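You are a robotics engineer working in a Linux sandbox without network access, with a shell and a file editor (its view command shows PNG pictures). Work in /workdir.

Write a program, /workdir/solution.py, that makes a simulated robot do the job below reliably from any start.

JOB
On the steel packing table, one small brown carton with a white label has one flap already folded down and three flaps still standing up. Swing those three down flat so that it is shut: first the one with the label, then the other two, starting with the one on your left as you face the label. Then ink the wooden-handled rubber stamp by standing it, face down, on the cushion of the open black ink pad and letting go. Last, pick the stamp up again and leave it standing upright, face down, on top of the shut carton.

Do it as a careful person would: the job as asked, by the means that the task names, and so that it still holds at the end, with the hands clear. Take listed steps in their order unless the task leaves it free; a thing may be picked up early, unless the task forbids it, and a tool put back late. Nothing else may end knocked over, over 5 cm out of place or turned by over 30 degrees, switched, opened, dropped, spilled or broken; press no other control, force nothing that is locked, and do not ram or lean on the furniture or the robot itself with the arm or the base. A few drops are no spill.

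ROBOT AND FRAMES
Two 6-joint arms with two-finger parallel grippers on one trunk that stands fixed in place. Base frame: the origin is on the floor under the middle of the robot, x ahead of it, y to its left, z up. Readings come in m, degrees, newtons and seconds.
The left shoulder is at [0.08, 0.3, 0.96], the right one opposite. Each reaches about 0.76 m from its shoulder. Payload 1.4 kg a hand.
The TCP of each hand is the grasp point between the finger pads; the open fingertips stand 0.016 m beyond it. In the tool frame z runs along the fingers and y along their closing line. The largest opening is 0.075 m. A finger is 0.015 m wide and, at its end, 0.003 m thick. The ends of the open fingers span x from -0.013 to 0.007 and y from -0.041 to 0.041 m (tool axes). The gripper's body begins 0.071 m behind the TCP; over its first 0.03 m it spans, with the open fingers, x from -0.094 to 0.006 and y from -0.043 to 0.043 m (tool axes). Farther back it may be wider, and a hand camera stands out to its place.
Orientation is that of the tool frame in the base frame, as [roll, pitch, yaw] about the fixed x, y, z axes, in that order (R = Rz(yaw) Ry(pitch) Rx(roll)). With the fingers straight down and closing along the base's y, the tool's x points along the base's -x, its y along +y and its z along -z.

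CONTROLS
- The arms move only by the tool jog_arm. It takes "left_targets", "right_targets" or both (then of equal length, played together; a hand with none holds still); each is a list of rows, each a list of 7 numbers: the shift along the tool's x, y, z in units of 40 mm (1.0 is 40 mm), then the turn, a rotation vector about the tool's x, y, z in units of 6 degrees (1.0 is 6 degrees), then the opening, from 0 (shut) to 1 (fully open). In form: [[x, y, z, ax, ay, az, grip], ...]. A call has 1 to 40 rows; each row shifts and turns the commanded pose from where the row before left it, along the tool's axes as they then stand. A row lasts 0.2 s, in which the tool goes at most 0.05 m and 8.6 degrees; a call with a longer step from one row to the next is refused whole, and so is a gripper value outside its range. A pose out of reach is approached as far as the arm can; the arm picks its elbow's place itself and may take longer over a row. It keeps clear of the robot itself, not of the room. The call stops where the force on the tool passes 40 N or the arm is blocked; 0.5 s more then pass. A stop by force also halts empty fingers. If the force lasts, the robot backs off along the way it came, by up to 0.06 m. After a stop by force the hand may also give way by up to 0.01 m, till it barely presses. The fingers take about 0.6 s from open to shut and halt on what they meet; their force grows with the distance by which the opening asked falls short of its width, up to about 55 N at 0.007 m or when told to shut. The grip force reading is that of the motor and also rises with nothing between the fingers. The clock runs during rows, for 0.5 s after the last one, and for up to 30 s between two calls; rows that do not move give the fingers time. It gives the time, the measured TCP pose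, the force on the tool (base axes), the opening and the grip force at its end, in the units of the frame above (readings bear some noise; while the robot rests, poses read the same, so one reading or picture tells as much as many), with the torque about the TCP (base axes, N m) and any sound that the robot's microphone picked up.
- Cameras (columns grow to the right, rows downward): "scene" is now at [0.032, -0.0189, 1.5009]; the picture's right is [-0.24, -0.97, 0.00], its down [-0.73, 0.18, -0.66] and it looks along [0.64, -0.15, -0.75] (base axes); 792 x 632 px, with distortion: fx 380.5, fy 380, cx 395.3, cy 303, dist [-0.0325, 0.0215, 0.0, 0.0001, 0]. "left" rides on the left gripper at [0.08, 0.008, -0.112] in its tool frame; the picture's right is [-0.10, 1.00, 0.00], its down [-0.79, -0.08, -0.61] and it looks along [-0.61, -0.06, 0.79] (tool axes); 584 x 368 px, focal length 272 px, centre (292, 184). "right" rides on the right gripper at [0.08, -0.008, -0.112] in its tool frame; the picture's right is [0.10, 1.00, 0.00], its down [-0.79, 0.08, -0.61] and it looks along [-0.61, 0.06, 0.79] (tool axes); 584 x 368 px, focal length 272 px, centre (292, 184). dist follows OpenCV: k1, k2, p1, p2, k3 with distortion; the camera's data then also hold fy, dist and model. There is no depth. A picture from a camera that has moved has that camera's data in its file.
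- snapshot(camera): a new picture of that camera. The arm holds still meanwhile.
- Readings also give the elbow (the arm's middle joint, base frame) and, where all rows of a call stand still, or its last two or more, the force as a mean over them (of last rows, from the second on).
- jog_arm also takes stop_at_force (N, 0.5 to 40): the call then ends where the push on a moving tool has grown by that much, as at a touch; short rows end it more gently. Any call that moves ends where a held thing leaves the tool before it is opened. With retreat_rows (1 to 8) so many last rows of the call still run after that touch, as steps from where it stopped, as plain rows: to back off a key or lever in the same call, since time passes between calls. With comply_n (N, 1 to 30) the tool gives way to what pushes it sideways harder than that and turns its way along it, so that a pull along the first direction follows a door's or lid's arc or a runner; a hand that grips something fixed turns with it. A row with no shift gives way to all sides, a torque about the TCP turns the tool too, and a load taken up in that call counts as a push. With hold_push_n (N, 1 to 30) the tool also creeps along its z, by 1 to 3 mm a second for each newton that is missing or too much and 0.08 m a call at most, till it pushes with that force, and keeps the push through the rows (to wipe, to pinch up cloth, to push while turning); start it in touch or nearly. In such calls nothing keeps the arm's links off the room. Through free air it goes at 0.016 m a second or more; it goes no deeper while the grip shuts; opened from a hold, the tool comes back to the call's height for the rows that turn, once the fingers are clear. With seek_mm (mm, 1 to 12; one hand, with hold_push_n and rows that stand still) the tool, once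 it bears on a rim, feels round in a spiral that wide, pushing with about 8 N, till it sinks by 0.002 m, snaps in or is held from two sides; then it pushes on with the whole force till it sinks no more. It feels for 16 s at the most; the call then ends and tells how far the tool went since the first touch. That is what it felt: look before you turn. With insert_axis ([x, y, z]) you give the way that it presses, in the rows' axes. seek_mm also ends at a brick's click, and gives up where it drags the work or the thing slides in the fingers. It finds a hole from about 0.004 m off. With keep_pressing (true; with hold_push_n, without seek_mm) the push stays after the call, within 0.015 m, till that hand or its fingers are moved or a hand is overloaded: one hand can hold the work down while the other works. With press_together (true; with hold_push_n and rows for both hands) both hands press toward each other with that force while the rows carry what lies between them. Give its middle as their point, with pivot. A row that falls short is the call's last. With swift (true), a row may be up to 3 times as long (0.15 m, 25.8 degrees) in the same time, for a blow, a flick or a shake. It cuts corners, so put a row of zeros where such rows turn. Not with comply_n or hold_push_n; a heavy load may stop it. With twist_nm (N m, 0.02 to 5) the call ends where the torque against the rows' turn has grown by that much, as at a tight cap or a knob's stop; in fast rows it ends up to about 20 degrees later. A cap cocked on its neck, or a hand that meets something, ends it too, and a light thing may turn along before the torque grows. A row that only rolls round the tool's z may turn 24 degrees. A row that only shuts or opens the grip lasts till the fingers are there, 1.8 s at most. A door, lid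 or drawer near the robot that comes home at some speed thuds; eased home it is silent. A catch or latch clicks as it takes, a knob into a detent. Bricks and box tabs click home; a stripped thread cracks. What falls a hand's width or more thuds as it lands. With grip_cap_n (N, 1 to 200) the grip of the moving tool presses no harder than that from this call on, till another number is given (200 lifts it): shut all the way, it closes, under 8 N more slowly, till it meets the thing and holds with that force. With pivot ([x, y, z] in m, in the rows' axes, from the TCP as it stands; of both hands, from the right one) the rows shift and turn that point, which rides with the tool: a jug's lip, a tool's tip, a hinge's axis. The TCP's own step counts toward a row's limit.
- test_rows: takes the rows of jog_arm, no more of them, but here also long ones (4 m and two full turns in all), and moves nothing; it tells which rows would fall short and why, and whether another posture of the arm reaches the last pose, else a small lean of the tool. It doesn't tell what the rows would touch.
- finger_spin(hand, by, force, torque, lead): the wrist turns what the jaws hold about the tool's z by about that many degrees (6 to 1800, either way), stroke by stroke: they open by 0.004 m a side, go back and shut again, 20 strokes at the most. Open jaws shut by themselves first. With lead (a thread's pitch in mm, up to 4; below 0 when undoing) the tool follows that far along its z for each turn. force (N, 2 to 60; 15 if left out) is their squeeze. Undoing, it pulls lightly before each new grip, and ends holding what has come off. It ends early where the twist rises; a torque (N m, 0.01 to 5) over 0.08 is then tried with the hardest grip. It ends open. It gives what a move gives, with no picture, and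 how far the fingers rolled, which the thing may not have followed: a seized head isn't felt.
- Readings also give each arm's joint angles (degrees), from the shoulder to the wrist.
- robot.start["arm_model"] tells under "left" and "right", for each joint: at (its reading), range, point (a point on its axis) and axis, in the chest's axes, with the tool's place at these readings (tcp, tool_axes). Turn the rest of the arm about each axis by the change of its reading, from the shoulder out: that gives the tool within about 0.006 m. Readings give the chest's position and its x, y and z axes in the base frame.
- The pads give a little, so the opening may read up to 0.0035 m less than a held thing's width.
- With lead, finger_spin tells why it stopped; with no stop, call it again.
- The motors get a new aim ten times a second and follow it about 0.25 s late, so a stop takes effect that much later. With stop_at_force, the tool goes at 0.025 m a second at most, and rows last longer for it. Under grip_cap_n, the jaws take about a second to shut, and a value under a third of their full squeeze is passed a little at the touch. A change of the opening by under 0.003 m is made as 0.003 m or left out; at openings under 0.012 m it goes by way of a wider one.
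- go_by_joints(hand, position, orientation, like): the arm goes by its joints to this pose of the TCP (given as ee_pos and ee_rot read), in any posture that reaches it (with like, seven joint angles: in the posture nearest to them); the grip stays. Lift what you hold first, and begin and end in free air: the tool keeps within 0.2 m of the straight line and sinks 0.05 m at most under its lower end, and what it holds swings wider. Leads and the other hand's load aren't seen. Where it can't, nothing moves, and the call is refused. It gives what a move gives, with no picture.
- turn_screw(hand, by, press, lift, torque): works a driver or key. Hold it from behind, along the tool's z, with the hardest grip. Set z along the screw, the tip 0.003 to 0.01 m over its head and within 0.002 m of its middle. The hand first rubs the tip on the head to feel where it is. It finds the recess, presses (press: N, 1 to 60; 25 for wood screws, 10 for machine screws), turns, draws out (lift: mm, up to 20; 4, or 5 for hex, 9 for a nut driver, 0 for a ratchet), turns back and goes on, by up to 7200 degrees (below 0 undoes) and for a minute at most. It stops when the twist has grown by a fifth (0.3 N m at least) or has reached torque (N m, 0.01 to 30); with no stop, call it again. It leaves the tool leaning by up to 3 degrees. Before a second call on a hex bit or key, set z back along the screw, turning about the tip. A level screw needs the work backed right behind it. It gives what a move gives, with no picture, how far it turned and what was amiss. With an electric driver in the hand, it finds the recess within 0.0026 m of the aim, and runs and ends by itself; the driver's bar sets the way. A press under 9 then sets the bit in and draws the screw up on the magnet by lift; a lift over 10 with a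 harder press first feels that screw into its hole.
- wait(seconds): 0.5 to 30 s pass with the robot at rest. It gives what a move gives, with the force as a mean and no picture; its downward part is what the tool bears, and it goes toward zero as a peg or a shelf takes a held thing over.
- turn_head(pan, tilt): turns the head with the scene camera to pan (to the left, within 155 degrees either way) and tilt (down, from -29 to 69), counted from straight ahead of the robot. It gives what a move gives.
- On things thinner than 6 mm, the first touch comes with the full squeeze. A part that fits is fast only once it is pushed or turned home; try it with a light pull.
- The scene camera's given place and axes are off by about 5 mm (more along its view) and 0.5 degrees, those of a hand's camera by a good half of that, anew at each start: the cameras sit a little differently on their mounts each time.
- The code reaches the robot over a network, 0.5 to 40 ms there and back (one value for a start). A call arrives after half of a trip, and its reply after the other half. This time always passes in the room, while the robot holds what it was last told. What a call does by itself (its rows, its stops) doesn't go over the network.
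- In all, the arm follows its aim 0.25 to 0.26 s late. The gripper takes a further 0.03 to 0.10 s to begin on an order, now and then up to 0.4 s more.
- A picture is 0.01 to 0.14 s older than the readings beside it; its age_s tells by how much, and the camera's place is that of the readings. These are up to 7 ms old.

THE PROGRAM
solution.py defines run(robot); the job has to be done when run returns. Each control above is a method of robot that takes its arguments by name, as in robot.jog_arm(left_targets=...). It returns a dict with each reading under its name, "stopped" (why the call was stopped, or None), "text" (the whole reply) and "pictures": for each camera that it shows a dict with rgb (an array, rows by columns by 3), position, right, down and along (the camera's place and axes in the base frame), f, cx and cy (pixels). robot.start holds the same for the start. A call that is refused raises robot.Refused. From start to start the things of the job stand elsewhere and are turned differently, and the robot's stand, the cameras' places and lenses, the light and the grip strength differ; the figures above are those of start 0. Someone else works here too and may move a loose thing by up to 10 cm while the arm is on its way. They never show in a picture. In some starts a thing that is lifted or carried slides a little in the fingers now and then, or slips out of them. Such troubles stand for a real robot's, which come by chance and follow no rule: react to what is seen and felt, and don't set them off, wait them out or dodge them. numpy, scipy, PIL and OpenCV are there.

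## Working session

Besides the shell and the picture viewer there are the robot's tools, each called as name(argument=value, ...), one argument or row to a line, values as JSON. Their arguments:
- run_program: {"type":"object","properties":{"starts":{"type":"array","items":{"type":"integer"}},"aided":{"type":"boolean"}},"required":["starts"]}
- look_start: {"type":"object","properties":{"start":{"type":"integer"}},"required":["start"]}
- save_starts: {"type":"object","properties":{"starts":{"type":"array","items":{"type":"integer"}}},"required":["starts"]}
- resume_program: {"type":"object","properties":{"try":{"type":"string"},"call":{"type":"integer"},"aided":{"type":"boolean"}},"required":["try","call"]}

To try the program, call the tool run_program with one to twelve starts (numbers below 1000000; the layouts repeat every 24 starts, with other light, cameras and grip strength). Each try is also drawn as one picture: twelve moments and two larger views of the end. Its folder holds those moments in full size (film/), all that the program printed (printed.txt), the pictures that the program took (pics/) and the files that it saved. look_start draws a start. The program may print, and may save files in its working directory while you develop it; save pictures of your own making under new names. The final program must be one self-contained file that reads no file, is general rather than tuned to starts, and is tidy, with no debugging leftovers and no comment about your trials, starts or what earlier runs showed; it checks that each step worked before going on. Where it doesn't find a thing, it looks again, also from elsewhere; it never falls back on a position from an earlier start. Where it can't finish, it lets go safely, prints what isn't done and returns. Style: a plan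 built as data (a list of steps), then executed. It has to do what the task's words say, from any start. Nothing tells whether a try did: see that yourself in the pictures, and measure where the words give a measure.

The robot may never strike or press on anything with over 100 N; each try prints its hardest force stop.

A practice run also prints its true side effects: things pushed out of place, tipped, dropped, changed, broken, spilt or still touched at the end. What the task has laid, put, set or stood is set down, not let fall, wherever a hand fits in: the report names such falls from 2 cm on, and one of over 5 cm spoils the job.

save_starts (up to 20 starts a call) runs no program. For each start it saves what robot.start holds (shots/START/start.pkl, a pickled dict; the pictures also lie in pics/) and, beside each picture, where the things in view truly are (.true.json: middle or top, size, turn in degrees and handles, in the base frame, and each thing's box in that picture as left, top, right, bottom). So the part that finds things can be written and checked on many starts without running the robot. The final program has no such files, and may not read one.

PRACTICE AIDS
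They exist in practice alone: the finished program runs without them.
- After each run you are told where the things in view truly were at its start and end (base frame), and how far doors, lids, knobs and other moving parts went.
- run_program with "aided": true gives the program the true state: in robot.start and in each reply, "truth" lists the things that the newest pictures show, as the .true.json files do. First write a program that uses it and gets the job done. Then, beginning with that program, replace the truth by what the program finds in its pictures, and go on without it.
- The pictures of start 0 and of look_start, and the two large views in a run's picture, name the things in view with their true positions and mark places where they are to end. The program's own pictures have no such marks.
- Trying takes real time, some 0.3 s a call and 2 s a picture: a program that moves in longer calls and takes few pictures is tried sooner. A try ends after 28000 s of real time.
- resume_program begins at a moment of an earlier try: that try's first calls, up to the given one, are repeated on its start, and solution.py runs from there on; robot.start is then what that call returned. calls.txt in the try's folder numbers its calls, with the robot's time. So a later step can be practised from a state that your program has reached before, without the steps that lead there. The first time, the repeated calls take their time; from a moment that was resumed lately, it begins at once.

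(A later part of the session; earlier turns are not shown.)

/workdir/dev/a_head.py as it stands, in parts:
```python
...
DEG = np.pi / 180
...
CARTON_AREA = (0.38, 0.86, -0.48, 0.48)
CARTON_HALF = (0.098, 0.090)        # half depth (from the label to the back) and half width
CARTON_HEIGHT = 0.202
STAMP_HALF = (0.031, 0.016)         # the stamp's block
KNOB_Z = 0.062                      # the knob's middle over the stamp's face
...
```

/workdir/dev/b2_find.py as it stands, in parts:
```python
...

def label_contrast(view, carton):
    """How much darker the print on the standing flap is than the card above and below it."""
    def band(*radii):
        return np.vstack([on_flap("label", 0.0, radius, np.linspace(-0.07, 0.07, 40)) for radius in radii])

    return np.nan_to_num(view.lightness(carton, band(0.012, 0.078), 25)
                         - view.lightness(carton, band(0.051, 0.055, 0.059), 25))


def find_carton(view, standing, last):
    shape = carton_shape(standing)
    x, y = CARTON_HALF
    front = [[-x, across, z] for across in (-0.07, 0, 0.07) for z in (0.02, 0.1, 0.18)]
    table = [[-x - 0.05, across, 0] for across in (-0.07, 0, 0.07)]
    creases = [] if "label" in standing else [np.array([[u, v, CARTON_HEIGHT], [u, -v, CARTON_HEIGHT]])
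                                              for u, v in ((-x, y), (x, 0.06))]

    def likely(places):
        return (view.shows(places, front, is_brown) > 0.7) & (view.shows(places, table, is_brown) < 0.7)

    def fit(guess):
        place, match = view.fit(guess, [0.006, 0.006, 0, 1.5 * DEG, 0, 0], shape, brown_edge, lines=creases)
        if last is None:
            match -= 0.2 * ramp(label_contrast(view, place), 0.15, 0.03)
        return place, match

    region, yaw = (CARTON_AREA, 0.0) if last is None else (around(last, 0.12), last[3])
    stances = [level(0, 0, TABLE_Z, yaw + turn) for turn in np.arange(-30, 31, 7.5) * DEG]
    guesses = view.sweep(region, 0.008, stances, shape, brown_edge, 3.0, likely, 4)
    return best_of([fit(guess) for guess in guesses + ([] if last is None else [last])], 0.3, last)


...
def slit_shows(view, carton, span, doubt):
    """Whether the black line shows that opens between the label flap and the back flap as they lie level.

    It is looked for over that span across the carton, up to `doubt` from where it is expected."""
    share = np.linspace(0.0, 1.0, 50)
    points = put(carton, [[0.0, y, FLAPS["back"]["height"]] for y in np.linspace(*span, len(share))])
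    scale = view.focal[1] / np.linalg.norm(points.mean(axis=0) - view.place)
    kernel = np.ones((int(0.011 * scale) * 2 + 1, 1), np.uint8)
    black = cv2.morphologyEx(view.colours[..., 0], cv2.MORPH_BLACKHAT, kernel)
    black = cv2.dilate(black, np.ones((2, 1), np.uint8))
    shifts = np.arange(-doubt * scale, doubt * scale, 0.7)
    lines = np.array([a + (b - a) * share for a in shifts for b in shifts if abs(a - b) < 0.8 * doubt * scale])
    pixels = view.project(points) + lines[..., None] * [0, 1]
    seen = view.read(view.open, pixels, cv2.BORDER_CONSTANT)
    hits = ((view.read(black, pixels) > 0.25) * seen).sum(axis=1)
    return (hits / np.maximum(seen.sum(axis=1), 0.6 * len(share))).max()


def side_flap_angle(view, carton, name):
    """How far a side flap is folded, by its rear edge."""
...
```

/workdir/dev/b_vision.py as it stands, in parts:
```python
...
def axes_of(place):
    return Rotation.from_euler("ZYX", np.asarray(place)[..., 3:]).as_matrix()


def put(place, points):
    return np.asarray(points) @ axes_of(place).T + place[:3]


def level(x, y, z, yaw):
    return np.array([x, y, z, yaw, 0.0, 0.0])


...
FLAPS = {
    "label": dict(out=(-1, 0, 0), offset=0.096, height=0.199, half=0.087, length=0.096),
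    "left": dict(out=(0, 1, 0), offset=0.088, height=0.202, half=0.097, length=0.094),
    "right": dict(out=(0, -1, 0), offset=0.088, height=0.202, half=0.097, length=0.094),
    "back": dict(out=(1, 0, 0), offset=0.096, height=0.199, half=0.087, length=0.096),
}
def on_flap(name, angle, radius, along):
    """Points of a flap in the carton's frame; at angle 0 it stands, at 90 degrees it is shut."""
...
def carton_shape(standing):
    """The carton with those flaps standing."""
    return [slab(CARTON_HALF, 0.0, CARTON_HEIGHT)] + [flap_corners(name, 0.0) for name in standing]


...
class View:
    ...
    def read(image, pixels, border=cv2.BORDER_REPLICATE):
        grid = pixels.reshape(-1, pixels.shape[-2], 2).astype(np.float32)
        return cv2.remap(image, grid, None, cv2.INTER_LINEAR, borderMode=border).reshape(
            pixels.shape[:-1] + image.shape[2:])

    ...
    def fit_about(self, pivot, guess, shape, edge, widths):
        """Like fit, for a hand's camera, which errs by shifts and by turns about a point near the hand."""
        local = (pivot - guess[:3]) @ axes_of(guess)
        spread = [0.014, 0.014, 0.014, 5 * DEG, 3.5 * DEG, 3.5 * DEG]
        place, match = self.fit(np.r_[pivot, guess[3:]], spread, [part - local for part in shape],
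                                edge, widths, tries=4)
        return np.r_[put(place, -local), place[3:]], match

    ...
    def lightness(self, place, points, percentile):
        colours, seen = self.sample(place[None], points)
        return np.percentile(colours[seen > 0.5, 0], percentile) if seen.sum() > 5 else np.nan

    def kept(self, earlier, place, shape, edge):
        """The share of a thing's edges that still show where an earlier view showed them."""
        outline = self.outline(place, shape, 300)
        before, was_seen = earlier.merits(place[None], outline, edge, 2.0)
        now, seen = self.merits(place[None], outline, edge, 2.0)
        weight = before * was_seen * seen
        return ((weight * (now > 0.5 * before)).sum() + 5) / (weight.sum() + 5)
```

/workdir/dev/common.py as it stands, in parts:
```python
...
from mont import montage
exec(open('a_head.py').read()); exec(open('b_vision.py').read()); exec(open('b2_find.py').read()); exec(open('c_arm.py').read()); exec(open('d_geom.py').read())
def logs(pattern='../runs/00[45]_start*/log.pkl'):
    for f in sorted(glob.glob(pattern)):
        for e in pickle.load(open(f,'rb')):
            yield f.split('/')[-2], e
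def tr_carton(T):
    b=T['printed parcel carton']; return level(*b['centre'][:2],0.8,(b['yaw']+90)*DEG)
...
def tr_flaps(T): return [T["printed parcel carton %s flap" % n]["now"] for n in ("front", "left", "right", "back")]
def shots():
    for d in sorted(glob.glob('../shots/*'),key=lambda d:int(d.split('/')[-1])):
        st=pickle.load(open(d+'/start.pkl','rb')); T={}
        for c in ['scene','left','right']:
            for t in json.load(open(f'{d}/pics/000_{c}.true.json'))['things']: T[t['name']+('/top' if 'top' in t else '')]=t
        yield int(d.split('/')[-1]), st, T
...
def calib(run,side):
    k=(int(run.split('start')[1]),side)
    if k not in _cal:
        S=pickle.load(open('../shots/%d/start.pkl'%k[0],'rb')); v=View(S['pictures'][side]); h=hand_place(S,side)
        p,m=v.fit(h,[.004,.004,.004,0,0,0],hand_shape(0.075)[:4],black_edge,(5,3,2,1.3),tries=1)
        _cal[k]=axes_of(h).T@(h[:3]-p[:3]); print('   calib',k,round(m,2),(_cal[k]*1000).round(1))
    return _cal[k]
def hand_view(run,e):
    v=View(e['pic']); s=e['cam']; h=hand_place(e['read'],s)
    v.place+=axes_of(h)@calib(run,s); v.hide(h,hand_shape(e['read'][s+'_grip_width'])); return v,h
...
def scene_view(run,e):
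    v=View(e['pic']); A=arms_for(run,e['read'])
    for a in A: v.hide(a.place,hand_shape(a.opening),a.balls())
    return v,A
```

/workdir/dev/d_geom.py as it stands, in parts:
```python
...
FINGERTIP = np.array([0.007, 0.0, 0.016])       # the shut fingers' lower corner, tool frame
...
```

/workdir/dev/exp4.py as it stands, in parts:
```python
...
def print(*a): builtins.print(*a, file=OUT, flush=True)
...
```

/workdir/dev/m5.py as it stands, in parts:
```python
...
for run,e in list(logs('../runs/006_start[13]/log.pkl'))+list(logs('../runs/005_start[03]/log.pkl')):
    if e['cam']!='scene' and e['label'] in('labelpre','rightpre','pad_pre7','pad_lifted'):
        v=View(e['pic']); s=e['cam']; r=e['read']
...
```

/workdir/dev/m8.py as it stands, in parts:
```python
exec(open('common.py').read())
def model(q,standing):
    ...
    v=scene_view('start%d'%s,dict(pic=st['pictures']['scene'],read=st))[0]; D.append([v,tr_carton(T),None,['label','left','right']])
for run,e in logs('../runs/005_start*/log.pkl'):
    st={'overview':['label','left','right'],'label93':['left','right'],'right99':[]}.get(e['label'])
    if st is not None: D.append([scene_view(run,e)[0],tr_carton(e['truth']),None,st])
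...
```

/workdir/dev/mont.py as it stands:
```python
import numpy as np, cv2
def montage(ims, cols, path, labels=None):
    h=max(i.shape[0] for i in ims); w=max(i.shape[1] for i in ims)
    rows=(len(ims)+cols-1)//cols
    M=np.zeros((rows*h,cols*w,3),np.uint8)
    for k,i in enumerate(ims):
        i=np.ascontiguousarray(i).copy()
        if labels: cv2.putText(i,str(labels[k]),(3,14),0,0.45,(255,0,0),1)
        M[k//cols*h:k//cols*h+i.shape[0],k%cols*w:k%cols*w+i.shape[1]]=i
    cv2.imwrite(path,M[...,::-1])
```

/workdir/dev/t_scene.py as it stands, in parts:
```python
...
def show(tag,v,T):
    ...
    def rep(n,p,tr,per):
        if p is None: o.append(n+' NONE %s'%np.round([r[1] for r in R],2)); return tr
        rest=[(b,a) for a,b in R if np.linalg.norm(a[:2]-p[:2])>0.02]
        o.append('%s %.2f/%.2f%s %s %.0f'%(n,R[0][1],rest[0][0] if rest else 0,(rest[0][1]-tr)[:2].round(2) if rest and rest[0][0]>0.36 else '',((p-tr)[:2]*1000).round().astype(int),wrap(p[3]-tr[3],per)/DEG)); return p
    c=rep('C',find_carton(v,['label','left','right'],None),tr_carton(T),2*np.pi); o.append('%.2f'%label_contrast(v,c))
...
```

```bash
cd /workdir/dev; python - <<'E'
s=open('a_head.py').read()
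s=s.replace("CARTON_HALF = (0.098, 0.090) ","CARTON_HALF = (0.097, 0.090) ").replace("CARTON_HEIGHT = 0.202\n","CARTON_HEIGHT = 0.199\nCARTON_TOP = 1.003                  # where the shut flaps bear a load\n")
open('a_head.py','w').write(s)
s=open('b_vision.py').read()
a=s.index('    "label": dict(out'); b=s.index('}\n',s.index('"back": dict'))
s=s[:a]+'''    "label": dict(out=(-1, 0, 0), offset=0.099, height=0.199, half=0.088, length=0.094),
    "left": dict(out=(0, 1, 0), offset=0.090, height=0.202, half=0.095, length=0.090),
    "right": dict(out=(0, -1, 0), offset=0.090, height=0.202, half=0.095, length=0.090),
'''+s[b:]
open('b_vision.py','w').write(s)
s=open('b2_find.py').read()
s=s.replace('FLAPS["back"]["height"]','CARTON_HEIGHT')
a=s.index('def label_contrast'); b=s.index('def find_carton')
s=s[:a]+'''def label_contrast(view, carton):
    """How much darker the row of print on the standing flap is than the bare card."""
    rows = [view.lightness(carton, on_flap("label", 0.0, radius, np.linspace(-0.07, 0.07, 60)), 25)
            for radius in np.arange(0.02, 0.076, 0.004)]
    return np.nan_to_num(np.median(rows) - np.min(rows[5:]))


'''+s[b:]
s=s.replace('''    creases = [] if "label" in standing else [np.array([[u, v, CARTON_HEIGHT], [u, -v, CARTON_HEIGHT]])
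                                              for u, v in ((-x, y), (x, 0.06))]
''','''    near_rim = on_flap("label", 0.0, FLAPS["label"]["length"] * ("label" in standing), np.array([-0.075, 0.075]))
    rims = [near_rim, np.array([[x, -0.06, CARTON_HEIGHT], [x, 0.06, CARTON_HEIGHT]])]
''').replace("    x, y = CARTON_HALF\n","    x = CARTON_HALF[0]\n")
s=s.replace("[0.006, 0.006, 0, 1.5 * DEG, 0, 0], shape, brown_edge, lines=creases)","[0.007, 0.007, 0, 3 * DEG, 0, 0], shape, brown_edge,\n                                (4.0, 3.0, 2.0, 1.3), rims)")
s=s.replace("np.arange(-30, 31, 7.5)","np.arange(-30, 31, 5)")
open('b2_find.py','w').write(s)
E
cat > t_c.py <<'E'
exec(open('common.py').read())
_b=best_of
def best_of(fits,least,last=None):
    global R
    R=sorted(fits,key=lambda f:-f[1]); return _b(fits,least,last)
def rep(tag,v,st,last,tr):
    p=find_carton(v,st,last)
    if p is None: print(tag,'NONE',[r[1] for r in R]); return tr
    rest=[b for a,b in R if np.linalg.norm(a[:2]-p[:2])>0.02]+[0]
    print(tag,'%.2f/%.2f'%(R[0][1],rest[0]),((p-tr)[:2]*1000).round().astype(int),'%.1f'%((p[3]-tr[3])/DEG),end=' '); return p
if sys.argv[1]=='a':
  for s,st,T in shots():
    v=scene_view('start%d'%s,dict(pic=st['pictures']['scene'],read=st))[0]; c=rep(s,v,['label','left','right'],None,tr_carton(T)); print('%.2f'%label_contrast(v,c),end=' |\n'[1+(s%2):][:1])
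else:
  for pat in ('005_start*','006_start2'):
   for run,e in logs('../runs/%s/log.pkl'%pat):
    if e['cam']!='scene': continue
    L=e['label']; F=tr_flaps(e['truth']) if L!='overview' else None; v=scene_view(run,e)[0]; tr=tr_carton(e['truth'])
    if L=='overview': c=rep(run,v,['label','left','right'],None,tr); V=v; st=['label','left','right']; print()
    elif L.endswith('pre'): print('     kept %.2f'%v.kept(V,c,carton_shape(st),brown_edge),'moved',np.round([v.kept(V,c,carton_shape(st),brown_edge) for v.place in [v.place+d for d in ([.02,0,0],[0,.02,0],[0,-.04,0],[-.05,0.05,0])]],2))
    elif L[:5] in('label','left7','left9','leftd','right'):
        st=['left','right'] if L[:5]=='label' else ['right'] if L[:4]=='left' else []
        c=rep('  '+L,v,st,c,tr); V=v
        print(F[:3],'slit L %.2f R %.2f'%(slit_shows(v,c,(0.015,0.05),0.007),slit_shows(v,c,(-0.05,-0.015),0.007)),'all %.2f'%slit_shows(v,c,(-0.05,0.05),0.007),'angles %.0f %.0f'%(side_flap_angle(v,c,'left')/DEG,side_flap_angle(v,c,'right')/DEG))
E
(python t_c.py a > /tmp/a.txt 2>&1 &  python t_c.py b > /tmp/b.txt 2>&1; wait); cat /tmp/a.txt /tmp/b.txt
```

```text
0 0.49/0.23 [ -3 -10] -0.1 0.33|1 0.53/0.03 [ 7 -5] -0.2 0.27
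2 0.41/0.33 [-19   4] 7.1 0.22|3 0.56/0.23 [5 0] -0.4 0.30
4 0.46/0.05 [10  3] -0.1 0.25|5 0.55/0.05 [10 -5] -0.5 0.31
6 0.52/0.35 [2 4] 0.1 0.39|7 0.49/0.29 [8 7] 0.1 0.28
8 0.53/0.07 [4 6] 0.8 0.29|9 0.60/0.26 [1 4] 0.6 0.32
10 0.52/0.10 [-6  7] -0.1 0.27|11 0.53/0.14 [-8  5] 0.5 0.25
12 0.56/0.32 [9 0] 0.4 0.39|13 0.48/0.24 [5 7] -0.2 0.29
14 0.49/0.09 [ 7 -1] 1.1 0.30|15 0.42/0.08 [ 4 12] -0.4 0.30
16 0.51/0.27 [ 6 -5] 0.8 0.29|17 0.53/0.23 [1 4] -0.2 0.36
18 0.48/0.15 [4 3] -0.7 0.33|19 0.55/0.11 [ 7 -2] -0.5 0.25
20 0.52/0.04 [13  6] 0.4 0.28|21 0.50/0.25 [7 8] 0.1 0.31
22 0.49/0.24 [ 5 -2] -0.4 0.40|23 0.50/0.15 [11 -5] 0.3 0.29
005_start0 0.45/0.26 [ -1 -12] -0.5 
     kept 1.00 moved [0.53 0.3  0.23 0.11]
  label78 0.48/0.18 [ -3 -12] -0.4 [77.3, -0.0, -1.0] slit L 0.12 R 0.00 all 0.04 angles 91 91
  label93 0.47/0.16 [ -2 -12] -0.0 [91.6, -0.0, -1.0] slit L 0.74 R 1.00 all 0.90 angles 91 92
     kept 1.00 moved [0.49 0.21 0.24 0.19]
  left75 0.42/0.16 [ -2 -12] -0.7 [91.7, 75.8, -1.0] slit L 0.00 R 0.92 all 0.34 angles 77 91
  left99 0.44/0.15 [ -3 -12] 0.3 [91.7, 90.1, -1.0] slit L 0.00 R 1.00 all 0.46 angles 91 91
     kept 1.00 moved [0.45 0.25 0.22 0.21]
  right75 0.37/0.13 [ -1 -13] 0.2 [91.7, 90.1, 74.0] slit L 0.00 R 0.04 all 0.12 angles 92 76
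  right99 0.36/0.11 [  0 -13] 0.1 [91.8, 90.2, 88.2] slit L 0.00 R 0.00 all 0.06 angles 93 91
005_start1 0.53/0.20 [ 7 -4] -0.1 
     kept 0.96 moved [0.64 0.35 0.43 0.06]
  label78 0.55/0.20 [ 6 -4] 0.1 [80.7, -0.0, -1.0] slit L 0.00 R 0.00 all 0.00 angles 89 89
  label93 0.54/0.22 [ 6 -4] 0.3 [98.8, 0.0, -1.0] slit L 1.00 R 1.00 all 1.00 angles 89 89
     kept 1.00 moved [0.44 0.32 0.36 0.04]
  left75 0.48/0.20 [ 7 -6] -1.4 [98.8, 83.1, -1.0] slit L 0.00 R 1.00 all 0.50 angles 82 89
  left99 0.49/0.12 [ 7 -6] -1.3 [98.8, 90.1, -1.0] slit L 0.00 R 1.00 all 0.50 angles 89 89
     kept 1.00 moved [0.51 0.39 0.37 0.04]
  right75 0.46/0.00 [ 8 -4] 0.4 [98.9, 90.1, 74.4] slit L 0.00 R 0.00 all 0.00 angles 89 74
  right99 0.49/0.13 [12 -3] 0.4 [98.9, 90.2, 88.2] slit L 0.00 R 0.00 all 0.00 angles 92 90
005_start10 0.53/0.07 [-8  5] 0.4 
     kept 0.95 moved [0.49 0.33 0.26 0.1 ]
  label78 0.53/0.22 [-9  5] 0.1 [77.0, -0.0, -1.0] slit L 0.00 R 0.00 all 0.00 angles 93 94
  label93 0.53/0.23 [-9  5] 0.0 [93.6, -0.0, -1.0] slit L 1.00 R 1.00 all 1.00 angles 93 94
     kept 1.00 moved [0.41 0.26 0.24 0.08]
  left75 0.48/0.20 [-9  5] -0.1 [93.6, 74.4, -1.0] slit L 0.00 R 1.00 all 0.38 angles 78 94
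  left99 0.53/0.18 [-10   5] 0.3 [93.6, 90.1, -1.0] slit L 0.00 R 1.00 all 0.44 angles 93 93
     kept 1.00 moved [0.41 0.29 0.22 0.12]
  right75 0.46/0.00 [-7  5] 0.3 [93.7, 90.1, 74.6] slit L 0.00 R 0.00 all 0.06 angles 94 78
  right99 0.46/0.17 [-10   6] 0.2 [93.7, 90.2, 88.2] slit L 0.00 R 0.00 all 0.04 angles 92 91
005_start19 0.53/0.20 [6 0] -0.6 
     kept 0.84 moved [0.44 0.35 0.33 0.16]
  label78 0.54/0.19 [ 5 -1] -0.6 [78.7, 0.0, -1.0] slit L 0.00 R 0.00 all 0.00 angles 93 93
  label93 0.53/0.22 [ 5 -1] -0.6 [92.2, -0.0, -1.0] slit L 1.00 R 1.00 all 1.00 angles 93 93
     kept 1.00 moved [0.42 0.28 0.25 0.08]
  left75 0.50/0.24 [6 0] -0.6 [92.2, 77.3, -1.0] slit L 0.00 R 1.00 all 0.40 angles 80 94
  left99 0.54/0.21 [5 0] -0.4 [92.2, 90.1, -1.0] slit L 0.00 R 1.00 all 0.44 angles 92 93
     kept 1.00 moved [0.4  0.29 0.24 0.05]
  right75 0.43/0.23 [ 8 -1] -0.1 [92.3, 90.1, 74.1] slit L 0.00 R 0.00 all 0.06 angles 94 78
  right99 0.46/0.17 [10 -1] -0.0 [92.3, 90.2, 88.2] slit L 0.00 R 0.00 all 0.00 angles 94 93
005_start22 0.51/0.25 [2 2] -0.3 
     kept 0.94 moved [0.46 0.3  0.39 0.07]
  label78 0.54/0.15 [3 2] -0.3 [77.3, 0.0, -1.0] slit L 0.00 R 0.00 all 0.00 angles 89 89
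  label93 0.54/0.22 [2 1] -0.3 [92.9, 0.0, -1.0] slit L 1.00 R 1.00 all 1.00 angles 89 89
     kept 1.00 moved [0.4  0.29 0.34 0.05]
  left75 0.45/0.21 [4 2] -0.5 [93.0, 75.4, -1.0] slit L 0.00 R 1.00 all 0.56 angles 74 89
  left99 0.49/0.00 [2 2] -0.3 [93.0, 90.1, -1.0] slit L 0.00 R 1.00 all 0.48 angles 88 88
     kept 1.00 moved [0.44 0.35 0.32 0.05]
  right75 0.43/0.00 [2 2] -0.5 [93.0, 90.1, 77.9] slit L 0.00 R 0.00 all 0.00 angles 88 74
  right99 0.45/0.00 [2 2] -0.4 [93.0, 90.2, 88.2] slit L 0.00 R 0.00 all 0.00 angles 88 85
005_start3 0.57/0.23 [4 0] -0.0 
     kept 0.89 moved [0.5  0.31 0.32 0.07]
  label78 0.55/0.24 [4 0] -0.0 [78.4, 0.0, -1.0] slit L 0.00 R 0.00 all 0.00 angles 92 91
  label93 0.54/0.00 [4 0] -0.1 [93.4, 0.0, -1.0] slit L 1.00 R 1.00 all 1.00 angles 91 91
     kept 1.00 moved [0.44 0.28 0.32 0.05]
  left75 0.50/0.25 [4 0] -0.1 [93.4, 75.4, -1.0] slit L 0.00 R 1.00 all 0.56 angles 77 91
  left99 0.52/0.19 [ 3 -1] -0.1 [93.4, 90.1, -1.0] slit L 0.00 R 1.00 all 0.48 angles 90 90
     kept 1.00 moved [0.47 0.37 0.3  0.04]
  right75 0.48/0.10 [ 4 -1] 0.5 [93.5, 90.1, 75.1] slit L 0.00 R 0.00 all 0.00 angles 91 76
  right99 0.51/0.00 [ 4 -1] 0.5 [93.5, 90.2, 88.2] slit L 0.00 R 0.00 all 0.00 angles 90 89
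006_start2 0.45/0.15 [-17  -9] -1.8 
     kept 0.93 moved [0.57 0.34 0.4  0.17]
  labeldone 0.46/0.33 [-17  -6] 0.1 [94.4, -0.0, -1.0] slit L 1.00 R 1.00 all 1.00 angles 94 94
     kept 1.00 moved [0.39 0.36 0.36 0.09]
  leftdone 0.46/0.28 [-16  -6] -0.2 [94.5, 90.1, -1.0] slit L 0.00 R 1.00 all 0.46 angles 94 94
     kept 1.00 moved [0.33 0.38 0.31 0.08]
  rightdone 0.45/0.33 [-13  -4] 1.6 [94.5, 90.2, 88.2] slit L 0.00 R 0.00 all 0.00 angles 94 94
```

```bash
cd /workdir/dev; sed -i 's/(4.0, 3.0, 2.0, 1.3), rims)/(4.0, 3.0, 2.0, 1.3), rims, tries=4)/' b2_find.py; cat > t_hc.py <<'E'
exec(open('common.py').read())
for s,st,T in shots():
    if s==2:
        v=scene_view('start%d'%s,dict(pic=st['pictures']['scene'],read=st))[0]
        for k in range(3): print((find_carton(v,['label','left','right'],None)-tr_carton(T)).round(3))
rng=np.random.default_rng(1)
for run,e in logs('../runs/006_start*/log.pkl'):
    if e['cam']=='scene': continue
    if e['label']=='labelpre':
        v,h=hand_view(run,e); c=tr_carton(e['truth'])
        g=c+np.r_[rng.normal(0,0.01,2),0,rng.normal(0,0.01),0,0]
        p,m=v.fit_about(h[:3],g,carton_shape(['label','left','right']),brown_edge,(16,10,6,3.5,2))
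        C=level(*(h[:3]-axes_of(g)@axes_of(p).T@(h[:3]-p[:3])),g[3]); print(run,round(m,2),((C-c)[:3]*1000).round())
    elif e['label']=='push':
        v,h=hand_view(run,e); tip=(put(h,FINGERTIP)-C[:3])@axes_of(C)-on_flap('label',0,0,0)
        a=np.arctan2(tip[0],tip[2])/DEG; tr=tr_flaps(e['truth'])[0]; t=time.time()
        print('      predicted %.1f true %.1f slit %.2f  %.2fs'%(a,tr,slit_shows(v,C,(-0.06,0.06),0.03),time.time()-t))
E
python t_hc.py; python - <<'E'
import pickle
S=pickle.load(open('/workdir/shots/0/start.pkl','rb')); print(S['arm_model']['left']['range'], S['arm_model']['left']['at'], S.keys())
E
```

```text
[-0.017 -0.008 -0.    -0.032  0.     0.   ]
[-0.017 -0.008 -0.    -0.032  0.     0.   ]
[-0.017 -0.008 -0.    -0.032  0.     0.   ]
   calib (0, 'right') 0.43 [0.2 3.3 3.7]
006_start0 0.45 [ 1. -1.  2.]
      predicted 58.6 true 59.1 slit 0.53  0.08s
      predicted 62.9 true 63.7 slit 0.54  0.08s
      predicted 67.7 true 69.0 slit 0.56  0.08s
      predicted 72.9 true 74.4 slit 0.60  0.07s
      predicted 77.8 true 79.6 slit 0.58  0.08s
      predicted 81.1 true 83.1 slit 0.58  0.08s
      predicted 82.8 true 84.9 slit 0.60  0.08s
      predicted 85.5 true 87.8 slit 0.58  0.08s
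      predicted 88.1 true 90.8 slit 1.00  0.08s
      predicted 92.7 true 95.2 slit 1.00  0.09s
   calib (1, 'left') 0.42 [-3.8  2.1  0.8]
006_start1 0.48 [ 0. -3. 21.]
      predicted 72.5 true 74.5 slit 0.53  0.10s
      predicted 84.3 true 87.0 slit 0.56  0.06s
      predicted 91.0 true 94.2 slit 1.00  0.08s
   calib (2, 'right') 0.43 [-1.6  3.5 -1.7]
006_start2 0.44 [ 2. -1. -5.]
      predicted 48.8 true 48.3 slit 0.52  0.05s
      predicted 51.0 true 50.6 slit 0.52  0.05s
      predicted 56.9 true 56.7 slit 0.54  0.05s
      predicted 66.4 true 67.2 slit 0.60  0.08s
      predicted 74.4 true 75.7 slit 0.61  0.08s
      predicted 81.4 true 83.6 slit 0.63  0.08s
      predicted 85.2 true 87.3 slit 0.52  0.07s
      predicted 88.8 true 91.3 slit 1.00  0.06s
      predicted 91.6 true 94.4 slit 1.00  0.07s
   calib (3, 'left') 0.41 [5.9 0.8 0.2]
006_start3 0.44 [ 5. -4.  9.]
      predicted 60.5 true 61.8 slit 0.63  0.04s
      predicted 65.3 true 66.8 slit 0.64  0.05s
      predicted 72.6 true 74.5 slit 0.62  0.05s
      predicted 76.5 true 78.4 slit 0.61  0.05s
      predicted 80.5 true 82.3 slit 0.62  0.05s
      predicted 83.6 true 85.6 slit 0.62  0.05s
      predicted 87.3 true 89.5 slit 0.62  0.06s
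      predicted 90.1 true 92.3 slit 1.00  0.05s
      predicted 96.0 true 98.6 slit 1.00  0.05s
[[-148.0, 173.0], [-88.0, 118.0], [0.0, 0.0], [2.0, 175.0], [-88.0, 88.0], [2.0, 178.0], [-118.0, 118.0]] [0.27, 4.84, 0.0, 87.42, 87.74, 90.45, -0.28] dict_keys(['stopped', 'text', 'time_s', 'left_ee_pos', 'left_ee_rot', 'left_ft_force', 'left_ft_torque', 'left_grip_width', 'left_grip_force', 'left_joint angles', 'left_elbow', 'right_ee_pos', 'right_ee_rot', 'right_ft_force', 'right_ft_torque', 'right_grip_width', 'right_grip_force', 'right_joint angles', 'right_elbow', 'chest position', 'chest axes', 'head pan, tilt', 'pictures', 'arm_model'])
```

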